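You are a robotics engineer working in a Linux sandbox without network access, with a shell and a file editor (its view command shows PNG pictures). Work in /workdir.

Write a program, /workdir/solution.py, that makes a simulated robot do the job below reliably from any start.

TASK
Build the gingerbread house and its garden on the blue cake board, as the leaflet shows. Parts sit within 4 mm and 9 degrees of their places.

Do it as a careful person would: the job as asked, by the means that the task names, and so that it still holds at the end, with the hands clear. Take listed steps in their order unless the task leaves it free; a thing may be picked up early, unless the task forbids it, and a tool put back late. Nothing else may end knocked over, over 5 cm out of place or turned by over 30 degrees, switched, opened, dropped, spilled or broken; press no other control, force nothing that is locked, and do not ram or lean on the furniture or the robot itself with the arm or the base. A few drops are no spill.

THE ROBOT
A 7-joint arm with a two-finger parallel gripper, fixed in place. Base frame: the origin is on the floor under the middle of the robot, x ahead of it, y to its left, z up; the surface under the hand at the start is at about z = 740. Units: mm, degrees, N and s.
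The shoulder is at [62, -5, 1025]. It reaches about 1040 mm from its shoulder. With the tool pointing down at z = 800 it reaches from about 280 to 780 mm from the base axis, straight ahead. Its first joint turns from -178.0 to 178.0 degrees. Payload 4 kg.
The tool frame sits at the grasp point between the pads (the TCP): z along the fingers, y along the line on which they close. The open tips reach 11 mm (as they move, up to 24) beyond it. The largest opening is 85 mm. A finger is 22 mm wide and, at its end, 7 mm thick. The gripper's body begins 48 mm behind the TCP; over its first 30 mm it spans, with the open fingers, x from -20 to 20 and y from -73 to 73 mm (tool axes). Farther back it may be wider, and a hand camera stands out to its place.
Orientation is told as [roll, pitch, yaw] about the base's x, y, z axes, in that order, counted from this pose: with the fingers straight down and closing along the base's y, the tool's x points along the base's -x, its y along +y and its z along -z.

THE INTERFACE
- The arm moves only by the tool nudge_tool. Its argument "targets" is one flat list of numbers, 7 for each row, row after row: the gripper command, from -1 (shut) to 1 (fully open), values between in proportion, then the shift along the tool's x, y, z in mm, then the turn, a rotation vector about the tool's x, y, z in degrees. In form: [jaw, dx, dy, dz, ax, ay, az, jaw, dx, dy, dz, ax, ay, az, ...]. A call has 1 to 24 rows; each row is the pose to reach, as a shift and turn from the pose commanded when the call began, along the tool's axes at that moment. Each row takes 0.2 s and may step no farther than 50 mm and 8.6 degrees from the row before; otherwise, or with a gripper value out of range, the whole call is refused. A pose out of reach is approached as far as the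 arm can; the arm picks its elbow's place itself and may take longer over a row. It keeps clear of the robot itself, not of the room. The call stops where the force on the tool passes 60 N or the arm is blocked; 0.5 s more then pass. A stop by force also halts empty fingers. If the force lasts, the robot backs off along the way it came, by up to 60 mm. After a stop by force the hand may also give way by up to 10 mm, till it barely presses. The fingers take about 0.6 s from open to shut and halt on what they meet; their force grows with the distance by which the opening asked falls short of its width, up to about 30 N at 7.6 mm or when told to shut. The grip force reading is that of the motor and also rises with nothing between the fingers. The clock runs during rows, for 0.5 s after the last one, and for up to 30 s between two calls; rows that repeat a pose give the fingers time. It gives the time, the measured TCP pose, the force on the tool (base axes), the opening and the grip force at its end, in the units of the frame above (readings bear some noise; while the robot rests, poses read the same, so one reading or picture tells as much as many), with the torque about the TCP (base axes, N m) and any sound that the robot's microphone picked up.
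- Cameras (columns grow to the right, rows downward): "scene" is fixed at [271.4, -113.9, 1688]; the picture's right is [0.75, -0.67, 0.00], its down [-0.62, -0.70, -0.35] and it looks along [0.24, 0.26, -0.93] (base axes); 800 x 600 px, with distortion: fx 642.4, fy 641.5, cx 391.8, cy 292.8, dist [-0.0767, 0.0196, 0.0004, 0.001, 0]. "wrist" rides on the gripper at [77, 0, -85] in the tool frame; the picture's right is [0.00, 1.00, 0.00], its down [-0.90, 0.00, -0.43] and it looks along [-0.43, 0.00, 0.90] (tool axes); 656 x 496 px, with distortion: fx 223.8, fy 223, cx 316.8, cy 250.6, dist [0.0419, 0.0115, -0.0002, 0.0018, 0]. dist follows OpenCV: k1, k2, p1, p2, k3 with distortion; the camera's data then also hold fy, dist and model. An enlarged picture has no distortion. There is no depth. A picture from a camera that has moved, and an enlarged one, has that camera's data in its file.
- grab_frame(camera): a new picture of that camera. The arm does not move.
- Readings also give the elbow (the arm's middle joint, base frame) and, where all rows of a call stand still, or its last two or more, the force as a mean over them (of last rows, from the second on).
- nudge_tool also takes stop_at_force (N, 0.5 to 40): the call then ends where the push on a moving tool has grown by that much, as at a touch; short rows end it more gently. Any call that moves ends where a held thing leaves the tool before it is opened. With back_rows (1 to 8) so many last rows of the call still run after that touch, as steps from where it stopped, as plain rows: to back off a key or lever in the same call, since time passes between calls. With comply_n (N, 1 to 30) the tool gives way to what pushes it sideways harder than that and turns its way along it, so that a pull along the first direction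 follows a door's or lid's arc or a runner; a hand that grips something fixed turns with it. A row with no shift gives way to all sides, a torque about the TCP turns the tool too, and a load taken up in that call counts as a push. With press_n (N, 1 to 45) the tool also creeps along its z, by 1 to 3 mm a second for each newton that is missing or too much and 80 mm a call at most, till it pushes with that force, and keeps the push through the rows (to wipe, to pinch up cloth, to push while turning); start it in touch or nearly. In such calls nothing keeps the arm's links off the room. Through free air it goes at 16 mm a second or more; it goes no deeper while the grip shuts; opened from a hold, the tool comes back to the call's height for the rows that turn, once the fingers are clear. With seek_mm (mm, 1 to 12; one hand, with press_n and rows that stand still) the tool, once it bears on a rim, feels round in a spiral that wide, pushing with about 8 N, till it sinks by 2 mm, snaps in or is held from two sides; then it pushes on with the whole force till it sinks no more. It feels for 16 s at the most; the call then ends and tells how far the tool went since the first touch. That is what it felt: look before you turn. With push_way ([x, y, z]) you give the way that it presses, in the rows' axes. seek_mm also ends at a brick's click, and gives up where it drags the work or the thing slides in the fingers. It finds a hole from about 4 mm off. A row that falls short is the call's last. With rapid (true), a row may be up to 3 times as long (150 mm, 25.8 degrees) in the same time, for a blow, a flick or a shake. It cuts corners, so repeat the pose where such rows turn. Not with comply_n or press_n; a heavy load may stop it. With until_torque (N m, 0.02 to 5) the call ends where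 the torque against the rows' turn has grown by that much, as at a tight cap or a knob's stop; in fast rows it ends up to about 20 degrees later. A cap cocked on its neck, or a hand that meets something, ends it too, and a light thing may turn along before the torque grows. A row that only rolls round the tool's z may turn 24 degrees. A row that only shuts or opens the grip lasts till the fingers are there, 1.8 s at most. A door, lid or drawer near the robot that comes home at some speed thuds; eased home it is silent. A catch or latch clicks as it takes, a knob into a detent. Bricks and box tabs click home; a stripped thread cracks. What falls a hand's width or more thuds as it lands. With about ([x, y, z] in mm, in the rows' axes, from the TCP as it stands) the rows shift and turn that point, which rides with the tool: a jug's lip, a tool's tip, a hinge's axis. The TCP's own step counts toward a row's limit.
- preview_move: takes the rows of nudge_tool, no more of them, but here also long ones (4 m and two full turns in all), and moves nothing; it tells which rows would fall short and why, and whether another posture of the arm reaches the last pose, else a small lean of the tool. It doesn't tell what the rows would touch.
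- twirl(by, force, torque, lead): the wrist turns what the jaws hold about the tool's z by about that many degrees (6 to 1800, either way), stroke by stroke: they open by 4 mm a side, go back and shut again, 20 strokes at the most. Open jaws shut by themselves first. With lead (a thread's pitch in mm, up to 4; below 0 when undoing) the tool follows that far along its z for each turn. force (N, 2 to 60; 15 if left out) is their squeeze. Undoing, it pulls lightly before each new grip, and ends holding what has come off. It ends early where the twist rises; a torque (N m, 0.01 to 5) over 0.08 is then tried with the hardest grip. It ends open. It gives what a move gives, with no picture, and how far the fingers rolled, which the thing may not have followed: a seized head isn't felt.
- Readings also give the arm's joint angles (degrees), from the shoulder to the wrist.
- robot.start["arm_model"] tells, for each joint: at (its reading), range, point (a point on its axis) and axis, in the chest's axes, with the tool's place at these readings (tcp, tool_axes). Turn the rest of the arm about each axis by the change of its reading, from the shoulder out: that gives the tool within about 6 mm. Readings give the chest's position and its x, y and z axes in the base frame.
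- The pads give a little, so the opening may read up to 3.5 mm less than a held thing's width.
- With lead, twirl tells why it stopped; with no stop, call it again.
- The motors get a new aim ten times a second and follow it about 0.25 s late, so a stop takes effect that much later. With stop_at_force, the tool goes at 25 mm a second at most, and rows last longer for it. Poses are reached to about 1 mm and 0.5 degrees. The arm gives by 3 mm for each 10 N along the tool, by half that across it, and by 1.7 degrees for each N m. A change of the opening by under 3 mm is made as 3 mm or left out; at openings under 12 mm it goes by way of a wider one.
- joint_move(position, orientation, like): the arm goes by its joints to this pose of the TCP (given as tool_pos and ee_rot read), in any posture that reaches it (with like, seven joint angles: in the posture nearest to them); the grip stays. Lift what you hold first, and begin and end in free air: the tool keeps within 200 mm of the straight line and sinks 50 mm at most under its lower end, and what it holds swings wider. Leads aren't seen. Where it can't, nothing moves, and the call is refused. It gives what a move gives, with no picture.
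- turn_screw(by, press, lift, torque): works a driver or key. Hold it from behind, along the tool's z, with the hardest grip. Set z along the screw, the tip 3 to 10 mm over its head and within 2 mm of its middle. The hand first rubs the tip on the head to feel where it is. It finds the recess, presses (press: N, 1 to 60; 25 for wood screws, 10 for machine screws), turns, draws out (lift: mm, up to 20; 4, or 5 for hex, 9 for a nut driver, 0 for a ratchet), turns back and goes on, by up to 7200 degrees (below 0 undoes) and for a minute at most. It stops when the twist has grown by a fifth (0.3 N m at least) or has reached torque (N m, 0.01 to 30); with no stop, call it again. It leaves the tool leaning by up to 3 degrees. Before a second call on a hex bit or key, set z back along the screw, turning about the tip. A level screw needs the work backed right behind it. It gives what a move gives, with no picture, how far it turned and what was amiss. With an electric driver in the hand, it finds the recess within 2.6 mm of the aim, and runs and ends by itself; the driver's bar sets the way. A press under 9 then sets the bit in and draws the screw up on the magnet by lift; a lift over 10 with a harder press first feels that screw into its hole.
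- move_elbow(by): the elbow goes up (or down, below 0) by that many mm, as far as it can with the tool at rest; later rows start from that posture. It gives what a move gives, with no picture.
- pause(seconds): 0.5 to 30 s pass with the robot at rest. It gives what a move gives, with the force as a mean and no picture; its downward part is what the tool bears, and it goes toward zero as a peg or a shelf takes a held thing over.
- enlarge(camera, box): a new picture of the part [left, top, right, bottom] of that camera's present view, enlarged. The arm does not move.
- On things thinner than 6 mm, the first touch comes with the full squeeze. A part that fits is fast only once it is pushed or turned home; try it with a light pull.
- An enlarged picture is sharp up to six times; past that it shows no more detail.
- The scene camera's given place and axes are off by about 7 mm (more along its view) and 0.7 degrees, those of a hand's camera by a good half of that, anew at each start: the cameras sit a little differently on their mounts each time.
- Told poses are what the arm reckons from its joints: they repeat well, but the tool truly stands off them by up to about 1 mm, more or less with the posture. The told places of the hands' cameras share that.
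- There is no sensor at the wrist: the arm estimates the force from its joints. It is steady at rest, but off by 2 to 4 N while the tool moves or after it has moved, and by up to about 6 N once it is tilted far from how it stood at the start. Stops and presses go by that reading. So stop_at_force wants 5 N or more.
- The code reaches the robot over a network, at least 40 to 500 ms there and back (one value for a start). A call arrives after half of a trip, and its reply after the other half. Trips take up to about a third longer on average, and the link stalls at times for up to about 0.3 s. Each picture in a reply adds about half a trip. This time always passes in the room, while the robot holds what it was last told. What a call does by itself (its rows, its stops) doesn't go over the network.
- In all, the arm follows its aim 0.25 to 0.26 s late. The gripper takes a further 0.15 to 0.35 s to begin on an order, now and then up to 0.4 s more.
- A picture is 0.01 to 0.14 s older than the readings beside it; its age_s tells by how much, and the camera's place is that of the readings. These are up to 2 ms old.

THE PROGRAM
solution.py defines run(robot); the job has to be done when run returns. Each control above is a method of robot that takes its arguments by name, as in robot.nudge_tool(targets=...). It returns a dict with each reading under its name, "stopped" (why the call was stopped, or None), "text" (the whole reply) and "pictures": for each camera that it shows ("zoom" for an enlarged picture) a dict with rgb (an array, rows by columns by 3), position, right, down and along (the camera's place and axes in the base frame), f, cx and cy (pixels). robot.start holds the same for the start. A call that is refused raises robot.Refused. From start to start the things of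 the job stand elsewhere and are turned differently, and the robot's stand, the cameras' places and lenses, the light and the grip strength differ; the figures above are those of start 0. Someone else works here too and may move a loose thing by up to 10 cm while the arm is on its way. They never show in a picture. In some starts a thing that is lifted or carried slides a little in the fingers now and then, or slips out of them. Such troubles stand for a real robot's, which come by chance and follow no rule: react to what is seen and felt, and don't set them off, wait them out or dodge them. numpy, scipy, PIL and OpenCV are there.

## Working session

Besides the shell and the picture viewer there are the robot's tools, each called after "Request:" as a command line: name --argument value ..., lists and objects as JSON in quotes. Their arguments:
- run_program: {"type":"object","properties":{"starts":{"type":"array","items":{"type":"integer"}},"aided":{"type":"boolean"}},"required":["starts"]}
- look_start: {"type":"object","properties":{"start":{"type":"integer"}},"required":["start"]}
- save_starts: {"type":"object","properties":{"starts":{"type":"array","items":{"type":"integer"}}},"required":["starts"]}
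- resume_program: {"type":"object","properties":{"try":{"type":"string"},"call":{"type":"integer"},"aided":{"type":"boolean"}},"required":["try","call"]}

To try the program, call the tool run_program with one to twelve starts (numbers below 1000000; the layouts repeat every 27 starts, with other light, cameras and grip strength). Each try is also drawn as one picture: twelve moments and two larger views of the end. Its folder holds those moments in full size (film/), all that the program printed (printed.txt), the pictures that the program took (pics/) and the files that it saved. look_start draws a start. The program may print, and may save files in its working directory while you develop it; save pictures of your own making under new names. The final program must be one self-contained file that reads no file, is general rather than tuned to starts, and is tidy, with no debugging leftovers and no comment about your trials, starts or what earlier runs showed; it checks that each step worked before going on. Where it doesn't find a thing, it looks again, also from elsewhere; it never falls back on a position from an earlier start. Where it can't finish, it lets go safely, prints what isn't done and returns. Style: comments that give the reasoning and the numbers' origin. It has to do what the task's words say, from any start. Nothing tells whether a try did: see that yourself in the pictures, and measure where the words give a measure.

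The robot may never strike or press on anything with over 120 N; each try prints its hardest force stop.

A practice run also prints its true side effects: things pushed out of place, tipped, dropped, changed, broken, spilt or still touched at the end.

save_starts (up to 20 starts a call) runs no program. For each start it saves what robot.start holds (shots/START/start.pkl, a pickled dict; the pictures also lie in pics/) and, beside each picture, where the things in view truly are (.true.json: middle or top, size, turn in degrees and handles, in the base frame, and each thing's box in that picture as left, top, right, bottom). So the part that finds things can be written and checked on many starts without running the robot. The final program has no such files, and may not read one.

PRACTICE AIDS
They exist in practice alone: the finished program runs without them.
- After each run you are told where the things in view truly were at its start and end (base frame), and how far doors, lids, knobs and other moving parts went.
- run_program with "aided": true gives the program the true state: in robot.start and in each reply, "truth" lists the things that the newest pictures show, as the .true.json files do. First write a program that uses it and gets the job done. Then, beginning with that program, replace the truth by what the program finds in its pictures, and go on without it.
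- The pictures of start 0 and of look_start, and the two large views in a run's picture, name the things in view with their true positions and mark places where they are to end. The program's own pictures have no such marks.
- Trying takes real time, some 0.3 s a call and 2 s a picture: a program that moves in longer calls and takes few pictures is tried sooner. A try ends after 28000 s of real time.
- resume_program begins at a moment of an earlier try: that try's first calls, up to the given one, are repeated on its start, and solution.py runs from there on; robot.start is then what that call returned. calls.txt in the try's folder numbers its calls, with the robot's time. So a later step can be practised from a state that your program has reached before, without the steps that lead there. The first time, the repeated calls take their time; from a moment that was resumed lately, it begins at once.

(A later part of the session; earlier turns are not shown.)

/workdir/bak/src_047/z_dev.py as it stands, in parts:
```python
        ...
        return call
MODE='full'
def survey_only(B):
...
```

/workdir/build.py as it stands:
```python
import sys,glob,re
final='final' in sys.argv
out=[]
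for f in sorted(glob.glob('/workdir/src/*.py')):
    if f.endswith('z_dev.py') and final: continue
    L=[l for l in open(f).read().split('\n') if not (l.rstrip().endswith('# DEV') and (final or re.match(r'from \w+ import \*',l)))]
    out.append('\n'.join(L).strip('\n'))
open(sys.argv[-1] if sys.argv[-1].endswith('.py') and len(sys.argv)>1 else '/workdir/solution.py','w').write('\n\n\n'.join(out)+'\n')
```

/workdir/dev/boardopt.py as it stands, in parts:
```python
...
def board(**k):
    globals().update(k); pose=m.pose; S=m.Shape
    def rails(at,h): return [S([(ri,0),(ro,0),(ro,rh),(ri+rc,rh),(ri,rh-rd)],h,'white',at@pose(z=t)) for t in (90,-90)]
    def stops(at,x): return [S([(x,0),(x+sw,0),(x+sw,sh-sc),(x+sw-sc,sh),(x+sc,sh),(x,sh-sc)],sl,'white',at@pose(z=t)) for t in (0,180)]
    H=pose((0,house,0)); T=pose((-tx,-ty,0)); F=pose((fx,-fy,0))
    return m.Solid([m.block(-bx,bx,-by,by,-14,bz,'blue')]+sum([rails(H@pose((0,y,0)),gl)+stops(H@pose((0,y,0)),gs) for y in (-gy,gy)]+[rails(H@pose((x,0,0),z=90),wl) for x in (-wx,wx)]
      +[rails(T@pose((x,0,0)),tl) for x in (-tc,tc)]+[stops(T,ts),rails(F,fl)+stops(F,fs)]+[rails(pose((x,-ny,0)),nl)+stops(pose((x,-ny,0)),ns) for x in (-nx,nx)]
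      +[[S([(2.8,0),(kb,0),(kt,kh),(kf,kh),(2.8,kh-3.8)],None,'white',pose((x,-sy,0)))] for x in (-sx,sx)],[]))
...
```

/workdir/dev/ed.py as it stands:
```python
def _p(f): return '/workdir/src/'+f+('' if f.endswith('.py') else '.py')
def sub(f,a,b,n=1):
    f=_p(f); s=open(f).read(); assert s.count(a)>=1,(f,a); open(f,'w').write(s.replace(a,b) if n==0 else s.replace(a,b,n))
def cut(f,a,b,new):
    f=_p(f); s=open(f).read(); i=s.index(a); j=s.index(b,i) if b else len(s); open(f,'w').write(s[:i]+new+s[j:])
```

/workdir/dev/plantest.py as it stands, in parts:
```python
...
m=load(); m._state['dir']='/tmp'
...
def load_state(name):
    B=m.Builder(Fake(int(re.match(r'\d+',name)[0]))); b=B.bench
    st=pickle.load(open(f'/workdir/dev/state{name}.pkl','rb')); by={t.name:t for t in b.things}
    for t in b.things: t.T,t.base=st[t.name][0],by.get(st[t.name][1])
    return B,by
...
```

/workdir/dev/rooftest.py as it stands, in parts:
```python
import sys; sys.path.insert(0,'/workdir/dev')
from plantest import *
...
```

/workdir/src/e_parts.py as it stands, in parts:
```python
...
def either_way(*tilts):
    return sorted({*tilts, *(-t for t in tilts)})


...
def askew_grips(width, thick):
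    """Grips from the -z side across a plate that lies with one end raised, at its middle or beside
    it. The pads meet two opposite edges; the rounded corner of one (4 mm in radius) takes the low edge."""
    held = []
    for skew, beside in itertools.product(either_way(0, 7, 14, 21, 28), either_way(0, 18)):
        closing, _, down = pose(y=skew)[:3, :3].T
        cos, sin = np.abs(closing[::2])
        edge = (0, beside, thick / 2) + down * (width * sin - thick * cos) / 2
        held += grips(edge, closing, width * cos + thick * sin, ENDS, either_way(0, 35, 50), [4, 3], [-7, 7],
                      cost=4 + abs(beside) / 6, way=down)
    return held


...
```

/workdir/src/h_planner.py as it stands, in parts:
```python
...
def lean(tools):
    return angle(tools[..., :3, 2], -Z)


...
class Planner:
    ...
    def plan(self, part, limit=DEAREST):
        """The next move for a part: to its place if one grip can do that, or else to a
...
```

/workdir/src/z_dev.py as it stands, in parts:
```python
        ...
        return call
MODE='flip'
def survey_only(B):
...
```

```bash
cd /workdir && for s in 1008 1021 1005; do echo == $s; awk '/TESTDROP/{f=1} f' runs/069_start$s/log.txt | grep -E "TESTDROP|search|plan |SETBACK|left .*TRUE" | cut -c1-130; done; echo == 1014;  awk '/TESTDROP right/{f=1} f' runs/069_start1014/log.txt | grep -v -E "confirm| board q|candidate|holder q" | awk '/plan /{g=1} g' | cut -c1-170 | head -40;  grep -B1 "fell short" runs/069_start1005/log.txt | cut -c1-170
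```

```text
== 1008
[283/45] TESTDROP left roof [415.  360.1 825.6] 62.80
[288/45] SETBACK left roof test drop
[309/53] search left roof q1.00/1.00 s0.93 n358 at [424.4 357.1 775.9] ypr [-139.4    5.2  161. ] true-est [-0.3 -0.5  0.9] tilt 1
[328/72] plan left roof 19.41 slotted holder w 69.20 tilts 37.67 35.00
[400/74] left 1.40 1.37 TRUE [269.5 -56.4 -85.2] tilt 0
[408/77] plan left roof 7.62 board w 17.70 tilts 52.49 39.21
[458/81] left 1.93 0.60 TRUE [ 0.3 -2.7 -0.2] tilt 38
[491/81] TESTDROP right roof [359.5 450.9 806.5] 62.90
[496/81] SETBACK right roof test drop
[503/82] SETBACK right roof there is no clear way there
[522/90] search right roof q0.97/0.91 s0.82 n485 at [395.7 474.8 776.7] ypr [  30.6   32.8 -180. ] true-est [-0.1 -0.5 -1.1] tilt 
[542/97] plan right roof 16.39 slotted holder w 6.00 tilts 57.77 0.00
[590/99] left 1.18 0.46 TRUE [-72.7  -3.4  -0.2] tilt 38
[598/101] plan right roof 4.53 board w 17.70 tilts 45.11 7.00
[647/105] left 1.32 0.32 TRUE [ 1.7  0.4 -0.2] tilt 38
== 1021
[238/45] TESTDROP left roof [468.6  27.3 824.9] 63.10
[243/45] SETBACK left roof test drop
[258/54] search left roof q1.00/0.99 s0.90 n666 at [458.2  31.9 765.8] ypr [-168.5    1.2  170.1] true-est [-1.  -0.4  0.3] tilt 1
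[274/68] plan left roof 21.74 slotted holder w 69.42 tilts 42.00 40.00
[349/88] left 1.25 0.14 TRUE [-65.5 186.  -43.2] tilt 90
[354/90] plan left roof 6.49 board w 17.70 tilts 52.32 39.21
[387/92] SETBACK left roof it doesn't sit in the fingers as it did
[420/99] left 1.66 0.29 TRUE [157.9 168.1 -43.2] tilt 90
[429/101] plan left roof 6.43 board w 17.70 tilts 52.43 39.21
[448/103] SETBACK left roof it doesn't sit in the fingers as it did
[481/109] left 1.62 0.38 TRUE [158.9 168.  -43.2] tilt 90
[488/111] plan left roof 6.80 board w 17.70 tilts 52.32 39.21
[517/115] left 1.52 0.15 TRUE [-0.9 -1.5 -0.2] tilt 38
[553/117] TESTDROP right roof [562.9 -11.  825.8] 53.20
[557/117] SETBACK right roof test drop
[574/125] search right roof q1.00/1.00 s0.95 n422 at [562.8 -35.2 774.5] ypr [-168.1    0.   158.6] true-est [-0.1 -0.3 -0.4] tilt
[588/146] plan right roof 20.41 slotted holder w 69.20 tilts 24.07 45.00
[664/179] left 0.99 0.10 TRUE [-74.6  -1.5  -0.2] tilt 38
[670/185] plan right roof 9.85 board w 17.70 tilts 45.10 56.14
[708/189] left 0.69 0.10 TRUE [-0.2 -1.1 -0.2] tilt 38
== 1005
[255/42] TESTDROP left roof [548.4  52.7 825. ] 62.80
[261/42] SETBACK left roof test drop
[267/43] SETBACK left roof there is no clear way there
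[285/51] search left roof q1.00/0.99 s0.86 n346 at [558.3  47.6 775. ] ypr [ 13.6  23.5 179.3] true-est [ 0.1 -1.8  0.3] tilt 157/
[302/72] plan left roof 21.27 slotted holder w 66.75 tilts 36.13 55.00
[384/95] left 1.55 0.25 TRUE [261.4 -68.8 -85.2] tilt 0
[392/97] plan left roof 7.01 board w 17.70 tilts 52.23 39.21
[439/101] left 2.03 0.78 TRUE [-0.3 -2.6 -0.2] tilt 38
[469/103] TESTDROP right roof [504.6 116.2 824.7] 62.90
[474/103] SETBACK right roof test drop
[492/111] search right roof q0.98/0.96 s0.89 n682 at [516.6 114.2 778.8] ypr [-151.6   17.2  175.5] true-est [-0.2  1.2 -0.1] tilt
[508/126] plan right roof 23.75 slotted holder w 68.60 tilts 38.57 55.00
[594/151] left 1.76 0.16 TRUE [-74.   -2.5  -0.2] tilt 38
[602/156] plan right roof 8.34 board w 17.70 tilts 52.37 39.21
[622/156] SETBACK right roof the arm fell short of its aim: no reason given
[655/165] plan right roof 8.67 board w 17.70 tilts 52.34 39.21
[668/165] SETBACK right roof the arm fell short of its aim: no reason given
[704/175] plan right roof 9.39 board w 17.70 tilts 52.48 39.21
[722/175] SETBACK right roof the arm fell short of its aim: no reason given
[761/186] plan right roof 9.68 board w 17.70 tilts 52.32 39.21
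[774/186] SETBACK right roof the arm fell short of its aim: no reason given
[808/196] plan right roof 9.93 board w 17.70 tilts 45.21 56.14
[865/200] left 0.81 0.62 TRUE [ 0.2 -0.4 -0.2] tilt 38
== 1014
[480/104] plan right roof 25.88 slotted holder w 63.92 tilts 39.57 55.00
[514/128]    arm [379.6, 388.3, 811.8] [-5.9, -39.3, 153.5] o75.3 g0.1 F[-1.5, 1.3, 1.1] q[25, 54, -8, 84, -32, 65, -40]   [ 0.17 -0.53 -0.52  0.11 -0.09 -0.12]
[514/128] take true-est [-0.5 -0.5 -0. ] tilt 148/147 yaw -123.0/-123
[518/128]    arm [354.8, 405.4, 777.4] [-5.5, -38.9, 153.3] o75.3 g0.1 F[0.8, 1.0, 0.1] q[27, 56, -9, 86, -34, 59, -39]   [-0.05  0.03 -0.19 -0.1   0.12 -0.08]
[519/128]    arm [354.9, 405.4, 777.6] [-5.6, -38.9, 153.3] o65.1 g0.0 F[0.7, 0.9, 0.3] q[27, 56, -9, 86, -34, 59, -39]   [-0.1  -0.04 -0.36  0.    0.12 -0.08]
[519/128] pinch 63.92 -0.50 65.10 0.00
[520/128]    arm [354.9, 405.3, 777.5] [-5.5, -38.9, 153.3] o75.3 g0.1 F[0.8, 1.0, 0.3] q[27, 56, -9, 86, -34, 59, -39]   [ 0.02  0.06 -0.24 -0.1   0.11 -0.07]
[522/128]    arm [354.9, 405.3, 777.5] [-5.5, -38.8, 153.3] o64.0 g0.1 F[0.8, 0.9, 0.2] q[27, 56, -9, 86, -34, 59, -39]   [ 0.02  0.05 -0.19 -0.09  0.2  -0.08]
[522/128] pinch 63.92 -0.25 64.00 0.10
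[523/128]    arm [354.9, 405.3, 777.5] [-5.5, -38.9, 153.3] o75.3 g0.0 F[0.8, 0.9, 0.1] q[27, 56, -9, 86, -34, 59, -39]   [ 0.01  0.04 -0.16 -0.08  0.09 -0.06]
[524/128]    arm [354.9, 405.3, 777.5] [-5.5, -38.9, 153.3] o64.0 g0.0 F[0.8, 0.8, 0.2] q[27, 56, -9, 86, -34, 59, -39]   [ 0.01  0.03 -0.12 -0.08  0.08 -0.06]
[524/128] pinch 63.92 0.00 64.00 0.00
[526/128]    arm [354.9, 405.3, 777.5] [-5.5, -38.9, 153.3] o75.3 g0.0 F[0.8, 0.9, 0.2] q[27, 56, -9, 86, -34, 59, -39]   [ 0.01  0.03 -0.1  -0.07  0.07 -0.05]
[527/128]    arm [354.9, 405.3, 777.5] [-5.5, -38.9, 153.3] o64.0 g0.1 F[0.9, 0.8, 0.3] q[27, 56, -9, 86, -34, 59, -39]   [ 0.01  0.02 -0.08 -0.07  0.07 -0.05]
[527/128] pinch 63.92 0.25 64.00 0.10
[528/128]    arm [354.9, 405.3, 777.5] [-5.5, -38.9, 153.3] o75.3 g0.1 F[0.7, 0.9, 0.3] q[27, 56, -9, 86, -34, 59, -39]   [ 0.01  0.02 -0.06 -0.06  0.06 -0.05]
[530/128]    arm [354.9, 405.3, 777.5] [-5.5, -38.9, 153.3] o64.0 g0.0 F[0.7, 0.8, 0.1] q[27, 56, -9, 86, -34, 59, -39]   [ 0.    0.01 -0.05 -0.06  0.06 -0.04]
[530/128] pinch 63.92 0.50 64.00 0.00
[531/128]    arm [354.9, 405.3, 777.5] [-5.5, -38.9, 153.3] o75.3 g0.0 F[0.9, 1.0, 0.0] q[27, 56, -9, 86, -34, 59, -39]   [ 0.    0.01 -0.04 -0.05  0.06 -0.04]
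[532/128]    arm [354.9, 405.3, 777.5] [-5.5, -38.9, 153.3] o64.0 g1.2 F[0.7, 0.9, 0.4] q[27, 56, -9, 86, -34, 59, -39]   [ 0.    0.01 -0.03 -0.05  0.05 -0.04]
[532/128] pinch 63.92 0.75 64.00 1.20
[534/128]    arm [354.9, 405.3, 777.5] [-5.5, -38.9, 153.3] o75.6 g0.1 F[0.8, 1.1, 0.2] q[27, 56, -9, 86, -34, 59, -39]   [ 0.    0.01 -0.03 -0.05  0.05 -0.03]
[535/128]    arm [354.9, 405.3, 777.6] [-5.5, -38.9, 153.3] o64.0 g3.3 F[0.8, 1.1, 0.2] q[27, 56, -9, 86, -34, 59, -39]   [-0.06 -0.   -0.1  -0.04  0.04 -0.03]
[535/128] pinch 63.92 1.00 64.00 3.30
[540/128]    arm [245.5, 459.2, 858.2] [-41.3, -19.6, -131.4] o62.9 g0.1 F[0.4, 0.0, -1.3] q[29, 54, -28, 84, -22, 65, 4]   [ 0.74  0.25 -0.41  0.2   0.2   0.12]
[544/128]    arm [113.6, 523.6, 878.5] [-44.3, 28.1, -64.8] o62.9 g0.0 F[2.1, -0.8, -1.3] q[39, 66, -50, 70, -4, 74, 56]   [ 0.95  0.35 -0.02 -0.07 -0.13  0.12]
[549/128]    arm [10.3, 573.3, 833.4] [0.3, 55.1, 16.2] o62.9 g0.0 F[0.1, 0.3, 0.7] q[56, 82, -62, 47, 10, 88, 107]   [ 0.37  0.4  -0.26 -0.24 -0.02  0.11]
[552/128]    arm [10.5, 573.5, 833.3] [0.3, 55.1, 16.3] o62.9 g0.1 F[1.2, -0.7, -2.0] q[70, 71, -10, 48, -36, 94, 129]   [ 0.07  0.46 -0.35 -0.14 -0.02  0.05]
[552/128] hold q0.00/0.00 s0.00 n135 [ 0.03 -0.07  0.44  0.11  0.63  0.1 ] true-est [-193.9  -20.5 -229.2] tilt 38/89 yaw -43.0/134
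[552/129] SETBACK right roof it has slipped out of the fingers
[553/129]    arm [10.5, 573.4, 833.0] [0.2, 55.1, 16.2] o62.9 g0.1 F[1.2, -0.6, -1.9] q[70, 71, -10, 48, -36, 94, 129]   [-0.17  0.27 -0.09 -0.11 -0.02  0.1 ]
[554/129]    arm [10.5, 573.4, 833.0] [0.2, 55.1, 16.2] o75.6 g0.0 F[1.1, -0.6, -2.0] q[70, 71, -10, 48, -36, 94, 129]   [-0.14  0.22 -0.07 -0.11 -0.02  0.1 ]
[556/129]    arm [46.4, 583.8, 859.1] [0.3, 55.1, 16.2] o75.6 g0.0 F[-0.3, 0.3, -2.9] q[68, 73, -10, 39, -35, 101, 126]   [-0.07  0.22 -0.64 -0.2  -0.02  0.09]
[563/129]    arm [49.8, 386.6, 1099.9] [-0.1, 19.8, -97.2] o75.6 g0.1 F[0.1, 1.6, -0.1] q[93, -4, -1, 103, 4, 61, -13]   [-0.23  0.41  0.02  0.13 -0.2  -0.08]
[565/129]    arm [191.0, 340.1, 1099.8] [-0.2, 20.0, -119.5] o75.6 g0.0 F[-2.5, 1.5, -0.4] q[81, -7, 8, 106, 6, 61, -14]   [-0.01  0.26  0.21  0.12  0.    0.21]
[568/129]    arm [304.2, 243.2, 1099.2] [0.1, 19.8, -141.3] o75.6 g0.0 F[-0.6, -0.5, 0.1] q[72, -11, 19, 109, 9, 62, -16]   [-0.78  0.53  0.57 -0.11 -0.2   0.02]
[568/137] search right roof q1.00/1.00 s0.94 n600 at [352.7 404.8 777. ] ypr [-122.1   32.1  174. ] true-est [-0.4  1.4 -0.3] tilt 148/147 yaw -122.0/-122
[580/137]    arm [346.4, 335.9, 841.4] [-0.2, -0.1, -160.0] o75.6 g0.0 F[-0.1, 0.4, 0.5] q[61, 33, 17, 105, -13, 44, -17]   [ 0.06 -0.19  0.24  0.2  -0.1   0.  ]
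[582/137]    arm [282.1, 442.8, 841.4] [0.0, -0.1, -140.1] o75.6 g0.0 F[0.7, 0.6, -0.6] q[70, 38, 11, 93, -9, 50, -16]   [ 0.22 -0.48  0.4   0.   -0.1   0.1 ]
[582/138] study right roof q1.00/1.00 s0.93 n377 at [352.1 404.8 777. ] ypr [-122.    32.3  174.9] true-est [-0.7  1.1 -0.2] tilt 148/147 yaw -122.0/-122
[622/156]    arm [294.1, 411.7, 843.5] [-32.2, 41.7, 158.4] o29.4 g0.0 F[0.1, -0.1, -2.3] q[42, 78, -79, 129, 115, 117, -176]   [ 5.62  3.56 -2.48 -2.47 -0.17 -6.61]
[622/156] SETBACK right roof the arm fell short of its aim: no reason given
--
[668/165]    arm [291.6, 412.7, 842.3] [-30.0, 37.2, 155.3] o29.4 g0.0 F[-0.8, -1.5, -2.7] q[41, 80, -84, 125, 112, 118, -175]   [ 2.64  3.24 -1.21 -6.8  -2.4  -2.1 ]
[668/165] SETBACK right roof the arm fell short of its aim: no reason given
--
[722/175]    arm [295.4, 416.1, 843.0] [-33.1, 40.4, 156.7] o29.4 g0.0 F[0.5, -1.7, 0.2] q[42, 79, -80, 128, 116, 118, -176]   [ 4.8  -0.21 -0.23 -2.88 -0.53 -4.87]
[722/175] SETBACK right roof the arm fell short of its aim: no reason given
--
[774/186]    arm [290.8, 422.0, 842.3] [-32.4, 37.9, 155.2] o29.4 g0.1 F[0.6, -0.9, -2.6] q[42, 80, -83, 126, 114, 117, -175]   [-1.35 -5.58  1.28 -4.48 -1.77 -2.36]
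[774/186] SETBACK right roof the arm fell short of its aim: no reason given
```

```bash
cd /workdir && python - <<'E'
import sys; sys.path.insert(0,'/workdir/dev')
from ed import *
sub('e_parts.py',"either_way(0, 7, 14, 21, 28), either_way(0, 18)","either_way(0, 7, 14, 21), either_way(0, 18)")
sub('e_parts.py','''    it. The pads meet two opposite edges; the rounded corner of one (4 mm in radius) takes the low edge."""''','''    it. The pads meet two opposite edges; the rounded corner of one (4 mm in radius) takes the low edge.
    More than about 20 degrees askew, the edges would skid on them."""''')
sub('z_dev.py',"MODE='flip'","MODE='full'")
E
python build.py; cat > dev/roofnormal.py <<'E'
import sys; sys.path.insert(0,'/workdir/dev')
from plantest import *
for n in sys.argv[1:]:
    B,by=load_state(n); b=B.bench; P=B.planner; out=[]
    for q in b.parts[:4]: q.T,q.base=b.board.T@q.goal,b.board
    for p in b.parts[4:7]:
        t0=time.time(); mv=P.plan(p); out.append('%.1f w%.0f %s %.0f/%.0f %.1fs'%(mv.cost,mv.grip.width,mv.base.name[:5],m.lean(p.T@mv.grip.T),m.lean(mv.base.T@mv.place@mv.grip.T),time.time()-t0)); p.T,p.base=b.board.T@p.goal,b.board
    print(n,' | '.join(out),flush=True)
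E
(python dev/roofnormal.py 0 1 2 3 4 5 7 8 9 10 12 13 14 15 17 18 20 22 24 > /tmp/a.txt & python dev/rooftest.py 0 3 5 7 12 14 15 > /tmp/b.txt; wait); cat /tmp/a.txt /tmp/b.txt
```

```text
0 1.0 w18 board 0/38 0.8s | 1.0 w18 board 0/38 0.9s | 16.0 w32 flat  2/0 4.5s
1 1.4 w18 board 15/23 1.7s | 2.7 w18 board 30/33 3.4s | 0.0 w22 board 0/0 0.2s
2 1.4 w18 board 15/23 1.7s | 1.9 w18 board 15/26 2.8s | 0.0 w22 board 0/0 0.1s
3 1.7 w18 board 15/33 2.5s | 1.0 w18 board 0/38 0.9s | 0.1 w22 board 0/0 0.1s
4 2.4 w18 board 30/18 3.1s | 1.0 w18 board 0/38 0.8s | 6.3 w32 board 35/35 0.8s
5 1.0 w18 board 1/38 0.9s | 1.6 w18 board 15/33 2.3s | 2.7 w32 board 20/20 0.3s
7 1.7 w18 board 15/26 2.9s | 1.4 w18 board 15/23 2.0s | 0.0 w22 board 0/0 0.1s
8 1.7 w18 board 15/33 2.7s | 1.0 w18 board 0/38 0.9s | 0.0 w22 board 0/0 0.2s
9 1.7 w18 board 15/33 2.9s | 1.0 w18 board 0/38 0.9s | 0.1 w22 board 0/0 0.1s
10 1.6 w18 board 15/33 2.6s | 1.0 w18 board 0/38 0.9s | 16.9 w32 flat  20/20 6.6s
12 1.7 w18 board 15/26 2.7s | 1.0 w18 board 0/38 0.9s | 1.7 w22 board 11/20 1.1s
13 1.4 w18 board 0/38 1.8s | 1.7 w18 board 15/26 3.0s | 0.0 w22 board 0/0 0.1s
  0 0:FAIL  1:19/w6>5/w18  1:16/w6>5/w18  1:16/w6>5/w18  2:30/w69>10/w18  28s
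  3 0:26/w69>8/w18  1:16/w6>5/w18  1:15/w6>5/w18  1:27/w67>8/w18  2:20/w69>8/w18  60s
  5 0:a10/w69>18/w6>5/w18  1:a15/w67>18/w6>5/w18  1:16/w6>5/w18  1:17/w6>5/w18  2:a8/w69>18/w6>5/w18  93s
  7 0:a9/w69>15/w6>6/w18  1:FAIL  1:FAIL  1:15/w6>5/w18  2:a10/w69>13/w6>6/w18  70s
 12 0:a10/w69>15/w6>7/w18  1:17/w6>4/w18  1:17/w6>4/w18  1:FAIL  2:22/w69>7/w18  47s
 14 0:28/w67>8/w18  1:15/w6>5/w18  1:FAIL  1:15/w6>5/w18  2:22/w69>8/w18  39s
 15 0:28/w69>8/w18  1:a19/w69>15/w6>8/w18  1:15/w6>5/w18  1:FAIL  2:21/w69>8/w18  60sTraceback (most recent call last):
  File "/workdir/dev/roofnormal.py", line 7, in <module>
    t0=time.time(); mv=P.plan(p); out.append('%.1f w%.0f %s %.0f/%.0f %.1fs'%(mv.cost,mv.grip.width,mv.base.name[:5],m.lean(p.T@mv.grip.T),m.lean(mv.base.T@mv.place@mv.grip.T),time.time()-t0)); p.T,p.base=b.board.T@p.goal,b.board
                       ~~~~~~^^^
  File "/tmp/sol_32729.py", line 2174, in plan
    board, holds = self.bench.board, self.present_holds(part)
                                     ~~~~~~~~~~~~~~~~~~^^^^^^
  File "/tmp/sol_32729.py", line 2169, in present_holds
    return [(0.0, self.bench.grip, lambda: 0.0)] if self.bench.held else self.holds(part, part.T)
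                                                                         ~~~~~~~~~~^^^^^^^^^^^^^^
  File "/tmp/sol_32729.py", line 2118, in holds
    ways = [g for g, tilt in zip(ways, lean(T @ np.array([g.T for g in ways]))) if tilt < STEEPEST]
                                            ~~^~~~~~~~~~~~~~~~~~~~~~~~~~~~~~~
ValueError: matmul: Input operand 0 does not have enough dimensions (has 0, gufunc core with signature (n?,k),(k,m?)->(n?,m?) requires 1)
```

```bash
cd /workdir && sed -i 's/either_way(0, 35, 50), \[4, 3\], \[-7, 7\],/either_way(0, 35, 50), [4, 3, 2], [-7, 7],/' src/e_parts.py && (python dev/rooftest.py 7 12 0 > /tmp/a.txt & python dev/rooftest.py 14 15 > /tmp/b.txt; wait); cat /tmp/a.txt /tmp/b.txt
```

```text
  7 0:a9/w69>15/w6>6/w18  1:30/w67>7/w18  1:a21/w67>15/w6>6/w18  1:15/w6>5/w18  2:a10/w69>13/w6>6/w18  90s
 12 0:a10/w69>15/w6>7/w18  1:17/w6>4/w18  1:17/w6>4/w18  1:FAIL  2:a8/w69>15/w6>7/w18  71s
  0 0:FAIL  1:19/w6>5/w18  1:16/w6>5/w18  1:16/w6>5/w18  2:30/w69>10/w18  35s
 14 0:29/w69>8/w18  1:15/w6>5/w18  1:a13/w67>14/w6>8/w18  1:15/w6>5/w18  2:22/w69>8/w18  53s
 15 0:28/w69>8/w18  1:27/w67>8/w18  1:15/w6>5/w18  1:37/w67>8/w18  2:21/w69>8/w18  61s
```

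```bash
cd /workdir && python build.py final && python dev/unused.py solution.py; grep -n -E "DEV|log\(|show\(|MODE|STATE|open\(" solution.py; awk 'length>120' solution.py | wc -l; wc -l solution.py; md5sum solution.py; python -m pyflakes solution.py 2>&1 | head; mkdir -p bak/src_070 && cp src/*.py bak/src_070/ && cp solution.py bak/solution_final_070.py; diff bak/solution_final_047.py solution.py | grep -c '^[<>]'; sed -n 1,28p solution.py; cat dev/endcheck.py
```

```text
unused def run 2437
2445 lines
480:# Colours as ranges of u = log(red / green) and v = log(green / blue), which
577:            log = np.log(self.smooth(1.0) + 6)
1968:        # log(red / blue) is about -0.33 for the board and 0 for the stick.
0
2444 solution.py
3337f55b787a4a697399a66c3efd1308  solution.py
python3.13: No module named pyflakes
148
"""Builds the gingerbread house and its garden on the blue cake board.

Each thing is modelled as a solid, and is found by fitting its edges to pictures of the hand camera.
Wide pictures give the board, the two holders and the leaflet; nearer ones correct the camera's mount.
Then the parts are built in, in the leaflet's order: gables, side pieces, roofs, chimney, tree,
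lollipops, figure, fences. Each is checked just before it is taken, pinched gently, measured in
the fingers together with its place, set down, and measured again once it has been let go. After any
setback everything is looked at anew, and the work goes on with the first part that isn't in place.
"""

import collections
import contextlib
import copy
import itertools
from functools import lru_cache

import cv2
import numpy as np
from scipy.spatial.transform import Rotation

# ------------------------------------------------------------------ poses
# A pose is a 4 x 4 matrix; lengths are in mm and angles in degrees.

X, Y, Z = np.eye(3)


def pose(at=(0, 0, 0), x=0, y=0, z=0):
    """The pose at a point, turned about z, then its own y, then its own x."""
"""usage: endcheck.py < lines 'start: name x y z turn; ...' (board first)"""
import sys,numpy as np
G={'W':[(0,91,807,0)],'D':[(0,13,807,0)],'S':[(-44,52,785,90),(44,52,785,90)],'R':[(-37.5,52,847,0),(37.5,52,847,0)],
   'C':[(0,52,875,0)],'TF':[(-88,-32,787,0)],'TP':[(-88,-32,797,90)],'M':[(82,-30,787,0)],'LR':[(-24,-58,788,None)],'LY':[(24,-58,788,None)],
   'F':[(-72,-98,770,0),(72,-98,770,0)]}
for line in sys.stdin:
    if not line.strip(): continue
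    s,rest=line.split(':'); items=[i.split() for i in rest.split(';')]
    b=np.array(items[0][1:],float); a=np.radians(b[3]); R=np.array([[np.cos(a),np.sin(a)],[-np.sin(a),np.cos(a)]])
    out=[];worst=(0,0)
    for it in items[1:]:
        v=np.array(it[1:],float); p=np.r_[R@(v[:2]-b[:2]),v[2]]
        d,g=min(((np.linalg.norm(p-g[:3]),g) for g in G[it[0]]),key=lambda x:x[0])
        t=0 if g[3] is None else abs((v[3]-b[3]-g[3]+90)%180-90)
        out.append(f'{it[0]} {d:.1f}/{t:.0f}'); worst=(max(worst[0],d),max(worst[1],t))
    print(s,'worst %.1f mm %.0f deg |'%worst,', '.join(out))
```

Request:
run_program --starts '[1027,1028,1029,1030,1031,1032]'

```text
start 1027: the program ran to its end; ended at 598 s after 264 calls; force stops 0; side effects: none; picture: runs/070_start1027/film.png
truly, at the start (base frame, mm): blue cake board middle [206.0, 498.0, 754.0], turned 50.0 degrees; gingerbread window gable middle [149.0, 746.0, 803.0], turned -46.0 degrees; gingerbread door gable middle [182.0, 777.0, 803.0], turned -46.0 degrees; gingerbread side piece middle [-13.0, 590.0, 781.0], turned -46.0 degrees; gingerbread side piece middle [19.0, 621.0, 781.0], turned -46.0 degrees; gingerbread roof piece middle [351.0, 325.0, 762.0], turned 45.0 degrees; gingerbread roof piece middle [416.0, 390.0, 762.0], turned 45.0 degrees; gingerbread chimney middle [471.0, 446.0, 768.0], turned -45.0 degrees; forked tree half middle [84.0, 683.0, 783.0], turned -46.0 degrees; pointed tree half middle [117.0, 715.0, 793.0], turned -46.0 degrees; gingerbread figure middle [52.0, 652.0, 783.0], turned -46.0 degrees; red lollipop middle [504.0, 411.0, 784.0], turned -45.0 degrees; yellow lollipop middle [443.0, 514.0, 753.0], turned 25.0 degrees; gingerbread fence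 middle [276.0, 251.0, 766.0], turned -45.0 degrees; gingerbread fence middle [306.0, 281.0, 766.0], turned -45.0 degrees; slotted holder middle [84.0, 683.0, 749.0], turned -46.0 degrees
truly, at the end (base frame, mm): blue cake board middle [206.0, 498.0, 754.0], turned 50.0 degrees; gingerbread window gable middle [136.0, 556.0, 807.0], turned -130.0 degrees; gingerbread door gable middle [196.0, 506.0, 807.0], turned -130.0 degrees; gingerbread side piece middle [138.0, 498.0, 785.0], turned -40.0 degrees; gingerbread side piece middle [195.0, 565.0, 785.0], turned -40.0 degrees; gingerbread roof piece middle [143.0, 502.0, 847.0], turned 50.0 degrees; gingerbread roof piece middle [190.0, 559.0, 847.0], turned 50.0 degrees; gingerbread chimney middle [166.0, 531.0, 875.0], turned -130.0 degrees; forked tree half middle [174.0, 410.0, 787.0], turned -130.0 degrees; pointed tree half middle [174.0, 410.0, 797.0], turned -40.0 degrees; gingerbread figure middle [282.0, 540.0, 787.0], turned -130.0 degrees; red lollipop middle [235.0, 442.0, 788.0], turned -25.0 degrees; yellow lollipop middle [264.0, 479.0, 788.0], turned -39.0 degrees; gingerbread fence middle [234.0, 379.0, 770.0], turned -130.0 degrees; gingerbread fence middle [327.0, 489.0, 770.0], turned -130.0 degrees
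All parts are in their places.

start 1028: the program ran to its end; ended at 539 s after 264 calls; force stops 0; side effects: none; picture: runs/070_start1028/film.png
truly, at the start (base frame, mm): blue cake board middle [508.0, 214.0, 754.0], turned 10.0 degrees; gingerbread window gable middle [603.0, 438.0, 803.0], turned -90.0 degrees; gingerbread door gable middle [648.0, 438.0, 803.0], turned -90.0 degrees; gingerbread side piece middle [378.0, 438.0, 781.0], turned -90.0 degrees; gingerbread side piece middle [423.0, 438.0, 781.0], turned -90.0 degrees; gingerbread roof piece middle [478.0, -18.0, 762.0], turned 0.0 degrees; gingerbread roof piece middle [570.0, -18.0, 762.0], turned 0.0 degrees; gingerbread chimney middle [648.0, -18.0, 768.0], turned -90.0 degrees; forked tree half middle [513.0, 438.0, 783.0], turned -90.0 degrees; pointed tree half middle [558.0, 438.0, 793.0], turned -90.0 degrees; gingerbread figure middle [468.0, 438.0, 783.0], turned -90.0 degrees; red lollipop middle [647.0, -66.0, 784.0], turned -90.0 degrees; yellow lollipop middle [650.0, 27.0, 784.0], turned -90.0 degrees; gingerbread fence middle [373.0, -18.0, 766.0], turned -90.0 degrees; gingerbread fence middle [415.0, -18.0, 766.0], turned -90.0 degrees; slotted holder middle [513.0, 438.0, 749.0], turned -90.0 degrees
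truly, at the end (base frame, mm): blue cake board middle [508.0, 214.0, 754.0], turned 10.0 degrees; gingerbread window gable middle [491.0, 304.0, 807.0], turned -170.0 degrees; gingerbread door gable middle [505.0, 227.0, 807.0], turned -170.0 degrees; gingerbread side piece middle [455.0, 259.0, 785.0], turned -80.0 degrees; gingerbread side piece middle [542.0, 273.0, 785.0], turned -80.0 degrees; gingerbread roof piece middle [462.0, 259.0, 847.0], turned 10.0 degrees; gingerbread roof piece middle [535.0, 272.0, 847.0], turned 10.0 degrees; gingerbread chimney middle [498.0, 266.0, 875.0], turned 10.0 degrees; forked tree half middle [426.0, 167.0, 787.0], turned -170.0 degrees; pointed tree half middle [426.0, 168.0, 797.0], turned -80.0 degrees; gingerbread figure middle [593.0, 198.0, 787.0], turned -170.0 degrees; red lollipop middle [497.0, 154.0, 788.0], turned -50.0 degrees; yellow lollipop middle [541.0, 161.0, 788.0], turned -95.0 degrees; gingerbread fence middle [454.0, 105.0, 770.0], turned 10.0 degrees; gingerbread fence middle [596.0, 130.0, 770.0], turned 10.0 degrees
All parts are in their places.

start 1029: the program ran to its end; ended at 639 s after 274 calls; force stops 0; side effects: none; picture: runs/070_start1029/film.png
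truly, at the start (base frame, mm): blue cake board middle [293.0, 503.0, 754.0], turned -46.0 degrees; gingerbread window gable middle [161.0, 723.0, 803.0], turned -44.0 degrees; gingerbread door gable middle [192.0, 755.0, 803.0], turned -44.0 degrees; gingerbread side piece middle [3.0, 562.0, 781.0], turned -44.0 degrees; gingerbread side piece middle [35.0, 594.0, 781.0], turned -44.0 degrees; gingerbread roof piece middle [421.0, 325.0, 762.0], turned 45.0 degrees; gingerbread roof piece middle [486.0, 390.0, 762.0], turned 45.0 degrees; gingerbread chimney middle [542.0, 445.0, 768.0], turned -45.0 degrees; forked tree half middle [98.0, 659.0, 783.0], turned -44.0 degrees; pointed tree half middle [129.0, 691.0, 793.0], turned -44.0 degrees; gingerbread figure middle [66.0, 626.0, 783.0], turned -44.0 degrees; red lollipop middle [574.0, 411.0, 784.0], turned -45.0 degrees; yellow lollipop middle [511.0, 478.0, 784.0], turned -45.0 degrees; gingerbread fence middle [347.0, 251.0, 766.0], turned -45.0 degrees; gingerbread fence middle [377.0, 281.0, 766.0], turned -45.0 degrees; peg block middle [467.0, 141.0, 760.0], turned -45.0 degrees
truly, at the end (base frame, mm): blue cake board middle [293.0, 503.0, 754.0], turned -46.0 degrees; gingerbread window gable middle [358.0, 567.0, 807.0], turned -46.0 degrees; gingerbread door gable middle [302.0, 512.0, 807.0], turned -46.0 degrees; gingerbread roof piece middle [304.0, 566.0, 847.0], turned 134.0 degrees; gingerbread roof piece middle [357.0, 513.0, 847.0], turned 134.0 degrees; gingerbread chimney middle [330.0, 539.0, 875.0], turned 134.0 degrees; forked tree half middle [208.0, 544.0, 787.0], turned -45.0 degrees; pointed tree half middle [208.0, 545.0, 797.0], turned -136.0 degrees; gingerbread figure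 middle [329.0, 423.0, 787.0], turned -46.0 degrees; red lollipop middle [236.0, 477.0, 788.0], turned -1.0 degrees; yellow lollipop middle [268.0, 445.0, 788.0], turned -76.0 degrees; gingerbread fence middle [173.0, 486.0, 770.0], turned 134.0 degrees; gingerbread fence middle [272.0, 383.0, 770.0], turned 134.0 degrees; flat holder middle [446.0, 350.0, 752.0], turned -45.0 degrees; peg block middle [467.0, 141.0, 760.0], turned -45.0 degrees; slotted holder middle [98.0, 659.0, 749.0], turned -44.0 degrees
All parts are in their places.

start 1030: the program ran to its end; ended at 675 s after 290 calls; force stops 0; side effects: none; picture: runs/070_start1030/film.png
truly, at the start (base frame, mm): blue cake board middle [587.0, 319.0, 754.0], turned -90.0 degrees; gingerbread window gable middle [611.0, 548.0, 803.0], turned -87.0 degrees; gingerbread door gable middle [656.0, 550.0, 803.0], turned -87.0 degrees; gingerbread side piece middle [386.0, 538.0, 781.0], turned -87.0 degrees; gingerbread side piece middle [431.0, 540.0, 781.0], turned -87.0 degrees; gingerbread roof piece middle [478.0, 96.0, 762.0], turned -2.0 degrees; gingerbread roof piece middle [570.0, 92.0, 762.0], turned -2.0 degrees; gingerbread chimney middle [647.0, 89.0, 768.0], turned -92.0 degrees; forked tree half middle [521.0, 544.0, 783.0], turned -87.0 degrees; pointed tree half middle [566.0, 546.0, 793.0], turned -87.0 degrees; gingerbread figure middle [476.0, 542.0, 783.0], turned -87.0 degrees; red lollipop middle [627.0, 49.0, 757.0], turned 9.0 degrees; yellow lollipop middle [665.0, 153.0, 753.0], turned 72.0 degrees; gingerbread fence middle [373.0, 100.0, 766.0], turned -92.0 degrees; gingerbread fence middle [415.0, 98.0, 766.0], turned -92.0 degrees; flat holder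 middle [513.0, 95.0, 752.0], turned -92.0 degrees
truly, at the end (base frame, mm): blue cake board middle [587.0, 319.0, 754.0], turned -90.0 degrees; gingerbread window gable middle [678.0, 319.0, 807.0], turned -90.0 degrees; gingerbread door gable middle [600.0, 319.0, 807.0], turned -90.0 degrees; gingerbread roof piece middle [639.0, 356.0, 847.0], turned 90.0 degrees; gingerbread roof piece middle [639.0, 281.0, 847.0], turned 90.0 degrees; gingerbread chimney middle [639.0, 319.0, 875.0], turned -90.0 degrees; forked tree half middle [556.0, 408.0, 787.0], turned -90.0 degrees; pointed tree half middle [555.0, 408.0, 797.0], turned 180.0 degrees; gingerbread figure middle [556.0, 237.0, 787.0], turned -90.0 degrees; red lollipop middle [528.0, 346.0, 788.0], turned 157.0 degrees; yellow lollipop middle [528.0, 294.0, 788.0], turned 146.0 degrees; gingerbread fence middle [490.0, 392.0, 770.0], turned -90.0 degrees; gingerbread fence middle [488.0, 248.0, 770.0], turned -90.0 degrees
All parts are in their places.

start 1031: the program ran to its end; ended at 624 s after 280 calls; force stops 0; side effects: none; picture: runs/070_start1031/film.png
truly, at the start (base frame, mm): blue cake board middle [399.0, 557.0, 754.0], turned 129.0 degrees; gingerbread window gable middle [251.0, 737.0, 803.0], turned -46.0 degrees; gingerbread door gable middle [284.0, 768.0, 803.0], turned -46.0 degrees; gingerbread side piece middle [89.0, 581.0, 781.0], turned -46.0 degrees; gingerbread side piece middle [121.0, 612.0, 781.0], turned -46.0 degrees; gingerbread roof piece middle [492.0, 325.0, 762.0], turned 45.0 degrees; gingerbread roof piece middle [557.0, 390.0, 762.0], turned 45.0 degrees; gingerbread chimney middle [628.0, 489.0, 758.0], turned -51.0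 degrees; forked tree half middle [186.0, 674.0, 783.0], turned -46.0 degrees; pointed tree half middle [219.0, 705.0, 793.0], turned -46.0 degrees; gingerbread figure middle [154.0, 643.0, 783.0], turned -46.0 degrees; red lollipop middle [645.0, 411.0, 784.0], turned -45.0 degrees; yellow lollipop middle [599.0, 452.0, 757.0], turned -53.0 degrees; gingerbread fence middle [418.0, 251.0, 766.0], turned -45.0 degrees; gingerbread fence middle [448.0, 281.0, 766.0], turned -45.0 degrees
truly, at the end (base frame, mm): blue cake board middle [399.0, 557.0, 754.0], turned 129.0 degrees; gingerbread window gable middle [329.0, 499.0, 807.0], turned -51.0 degrees; gingerbread door gable middle [389.0, 549.0, 807.0], turned -51.0 degrees; gingerbread side piece middle [387.0, 491.0, 785.0], turned -141.0 degrees; gingerbread side piece middle [331.0, 559.0, 785.0], turned -141.0 degrees; gingerbread roof piece middle [383.0, 495.0, 847.0], turned 129.0 degrees; gingerbread roof piece middle [336.0, 553.0, 847.0], turned 129.0 degrees; gingerbread chimney middle [359.0, 524.0, 875.0], turned -51.0 degrees; forked tree half middle [480.0, 509.0, 787.0], turned -51.0 degrees; pointed tree half middle [479.0, 509.0, 797.0], turned -141.0 degrees; gingerbread figure middle [372.0, 639.0, 787.0], turned -51.0 degrees; red lollipop middle [462.0, 576.0, 788.0], turned -35.0 degrees; yellow lollipop middle [429.0, 613.0, 788.0], turned 124.0 degrees; gingerbread fence middle [521.0, 563.0, 770.0], turned 129.0 degrees; gingerbread fence middle [430.0, 675.0, 770.0], turned -51.0 degrees; peg block middle [537.0, 142.0, 760.0], turned -45.0 degrees
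All parts are in their places.

start 1032: the program ran to its end; ended at 552 s after 271 calls; force stops 0; side effects: none; picture: runs/070_start1032/film.png
truly, at the start (base frame, mm): blue cake board middle [578.0, 207.0, 754.0], turned -88.0 degrees; gingerbread window gable middle [578.0, 429.0, 803.0], turned -92.0 degrees; gingerbread door gable middle [623.0, 427.0, 803.0], turned -92.0 degrees; gingerbread side piece middle [353.0, 436.0, 781.0], turned -92.0 degrees; gingerbread side piece middle [398.0, 435.0, 781.0], turned -92.0 degrees; gingerbread roof piece middle [478.0, -18.0, 762.0], turned 0.0 degrees; gingerbread roof piece middle [570.0, -18.0, 762.0], turned 0.0 degrees; gingerbread chimney middle [648.0, -18.0, 768.0], turned -90.0 degrees; forked tree half middle [488.0, 432.0, 783.0], turned -92.0 degrees; pointed tree half middle [533.0, 430.0, 793.0], turned -92.0 degrees; gingerbread figure middle [443.0, 433.0, 783.0], turned -92.0 degrees; red lollipop middle [647.0, -66.0, 784.0], turned -90.0 degrees; yellow lollipop middle [650.0, 27.0, 784.0], turned -90.0 degrees; gingerbread fence middle [373.0, -18.0, 766.0], turned -90.0 degrees; gingerbread fence middle [415.0, -18.0, 766.0], turned -90.0 degrees; flat holder middle [513.0, -18.0, 752.0], turned -90.0 degrees
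truly, at the end (base frame, mm): blue cake board middle [578.0, 207.0, 754.0], turned -88.0 degrees; gingerbread window gable middle [668.0, 211.0, 807.0], turned -88.0 degrees; gingerbread door gable middle [591.0, 207.0, 807.0], turned -88.0 degrees; gingerbread roof piece middle [628.0, 246.0, 847.0], turned 93.0 degrees; gingerbread roof piece middle [632.0, 172.0, 847.0], turned 93.0 degrees; gingerbread chimney middle [630.0, 209.0, 875.0], turned 93.0 degrees; forked tree half middle [542.0, 293.0, 787.0], turned -88.0 degrees; pointed tree half middle [542.0, 293.0, 797.0], turned -178.0 degrees; gingerbread figure middle [551.0, 123.0, 787.0], turned -88.0 degrees; red lollipop middle [517.0, 228.0, 788.0], turned -43.0 degrees; yellow lollipop middle [521.0, 180.0, 788.0], turned -102.0 degrees; gingerbread fence middle [477.0, 275.0, 770.0], turned 92.0 degrees; gingerbread fence middle [483.0, 132.0, 770.0], turned 92.0 degrees; slotted holder middle [488.0, 432.0, 749.0], turned -92.0 degrees
All parts are in their places.
```

```bash
cd /workdir && md5sum solution.py bak/solution_final_070.py && cat dev/endcheck.py && ls
```

```text
3337f55b787a4a697399a66c3efd1308  solution.py
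3337f55b787a4a697399a66c3efd1308  bak/solution_final_070.py
"""usage: endcheck.py < lines 'start: name x y z turn; ...' (board first)"""
import sys,numpy as np
G={'W':[(0,91,807,0)],'D':[(0,13,807,0)],'S':[(-44,52,785,90),(44,52,785,90)],'R':[(-37.5,52,847,0),(37.5,52,847,0)],
   'C':[(0,52,875,0)],'TF':[(-88,-32,787,0)],'TP':[(-88,-32,797,90)],'M':[(82,-30,787,0)],'LR':[(-24,-58,788,None)],'LY':[(24,-58,788,None)],
   'F':[(-72,-98,770,0),(72,-98,770,0)]}
for line in sys.stdin:
    if not line.strip(): continue
    s,rest=line.split(':'); items=[i.split() for i in rest.split(';')]
    b=np.array(items[0][1:],float); a=np.radians(b[3]); R=np.array([[np.cos(a),np.sin(a)],[-np.sin(a),np.cos(a)]])
    out=[];worst=(0,0)
    for it in items[1:]:
        v=np.array(it[1:],float); p=np.r_[R@(v[:2]-b[:2]),v[2]]
        d,g=min(((np.linalg.norm(p-g[:3]),g) for g in G[it[0]]),key=lambda x:x[0])
        t=0 if g[3] is None else abs((v[3]-b[3]-g[3]+90)%180-90)
        out.append(f'{it[0]} {d:.1f}/{t:.0f}'); worst=(max(worst[0],d),max(worst[1],t))
    print(s,'worst %.1f mm %.0f deg |'%worst,', '.join(out))
bak
build.py
data
dev
dump.py
holds
mosaic.py
pics
replay.py
runs
shots
solution.py
src
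start0
```

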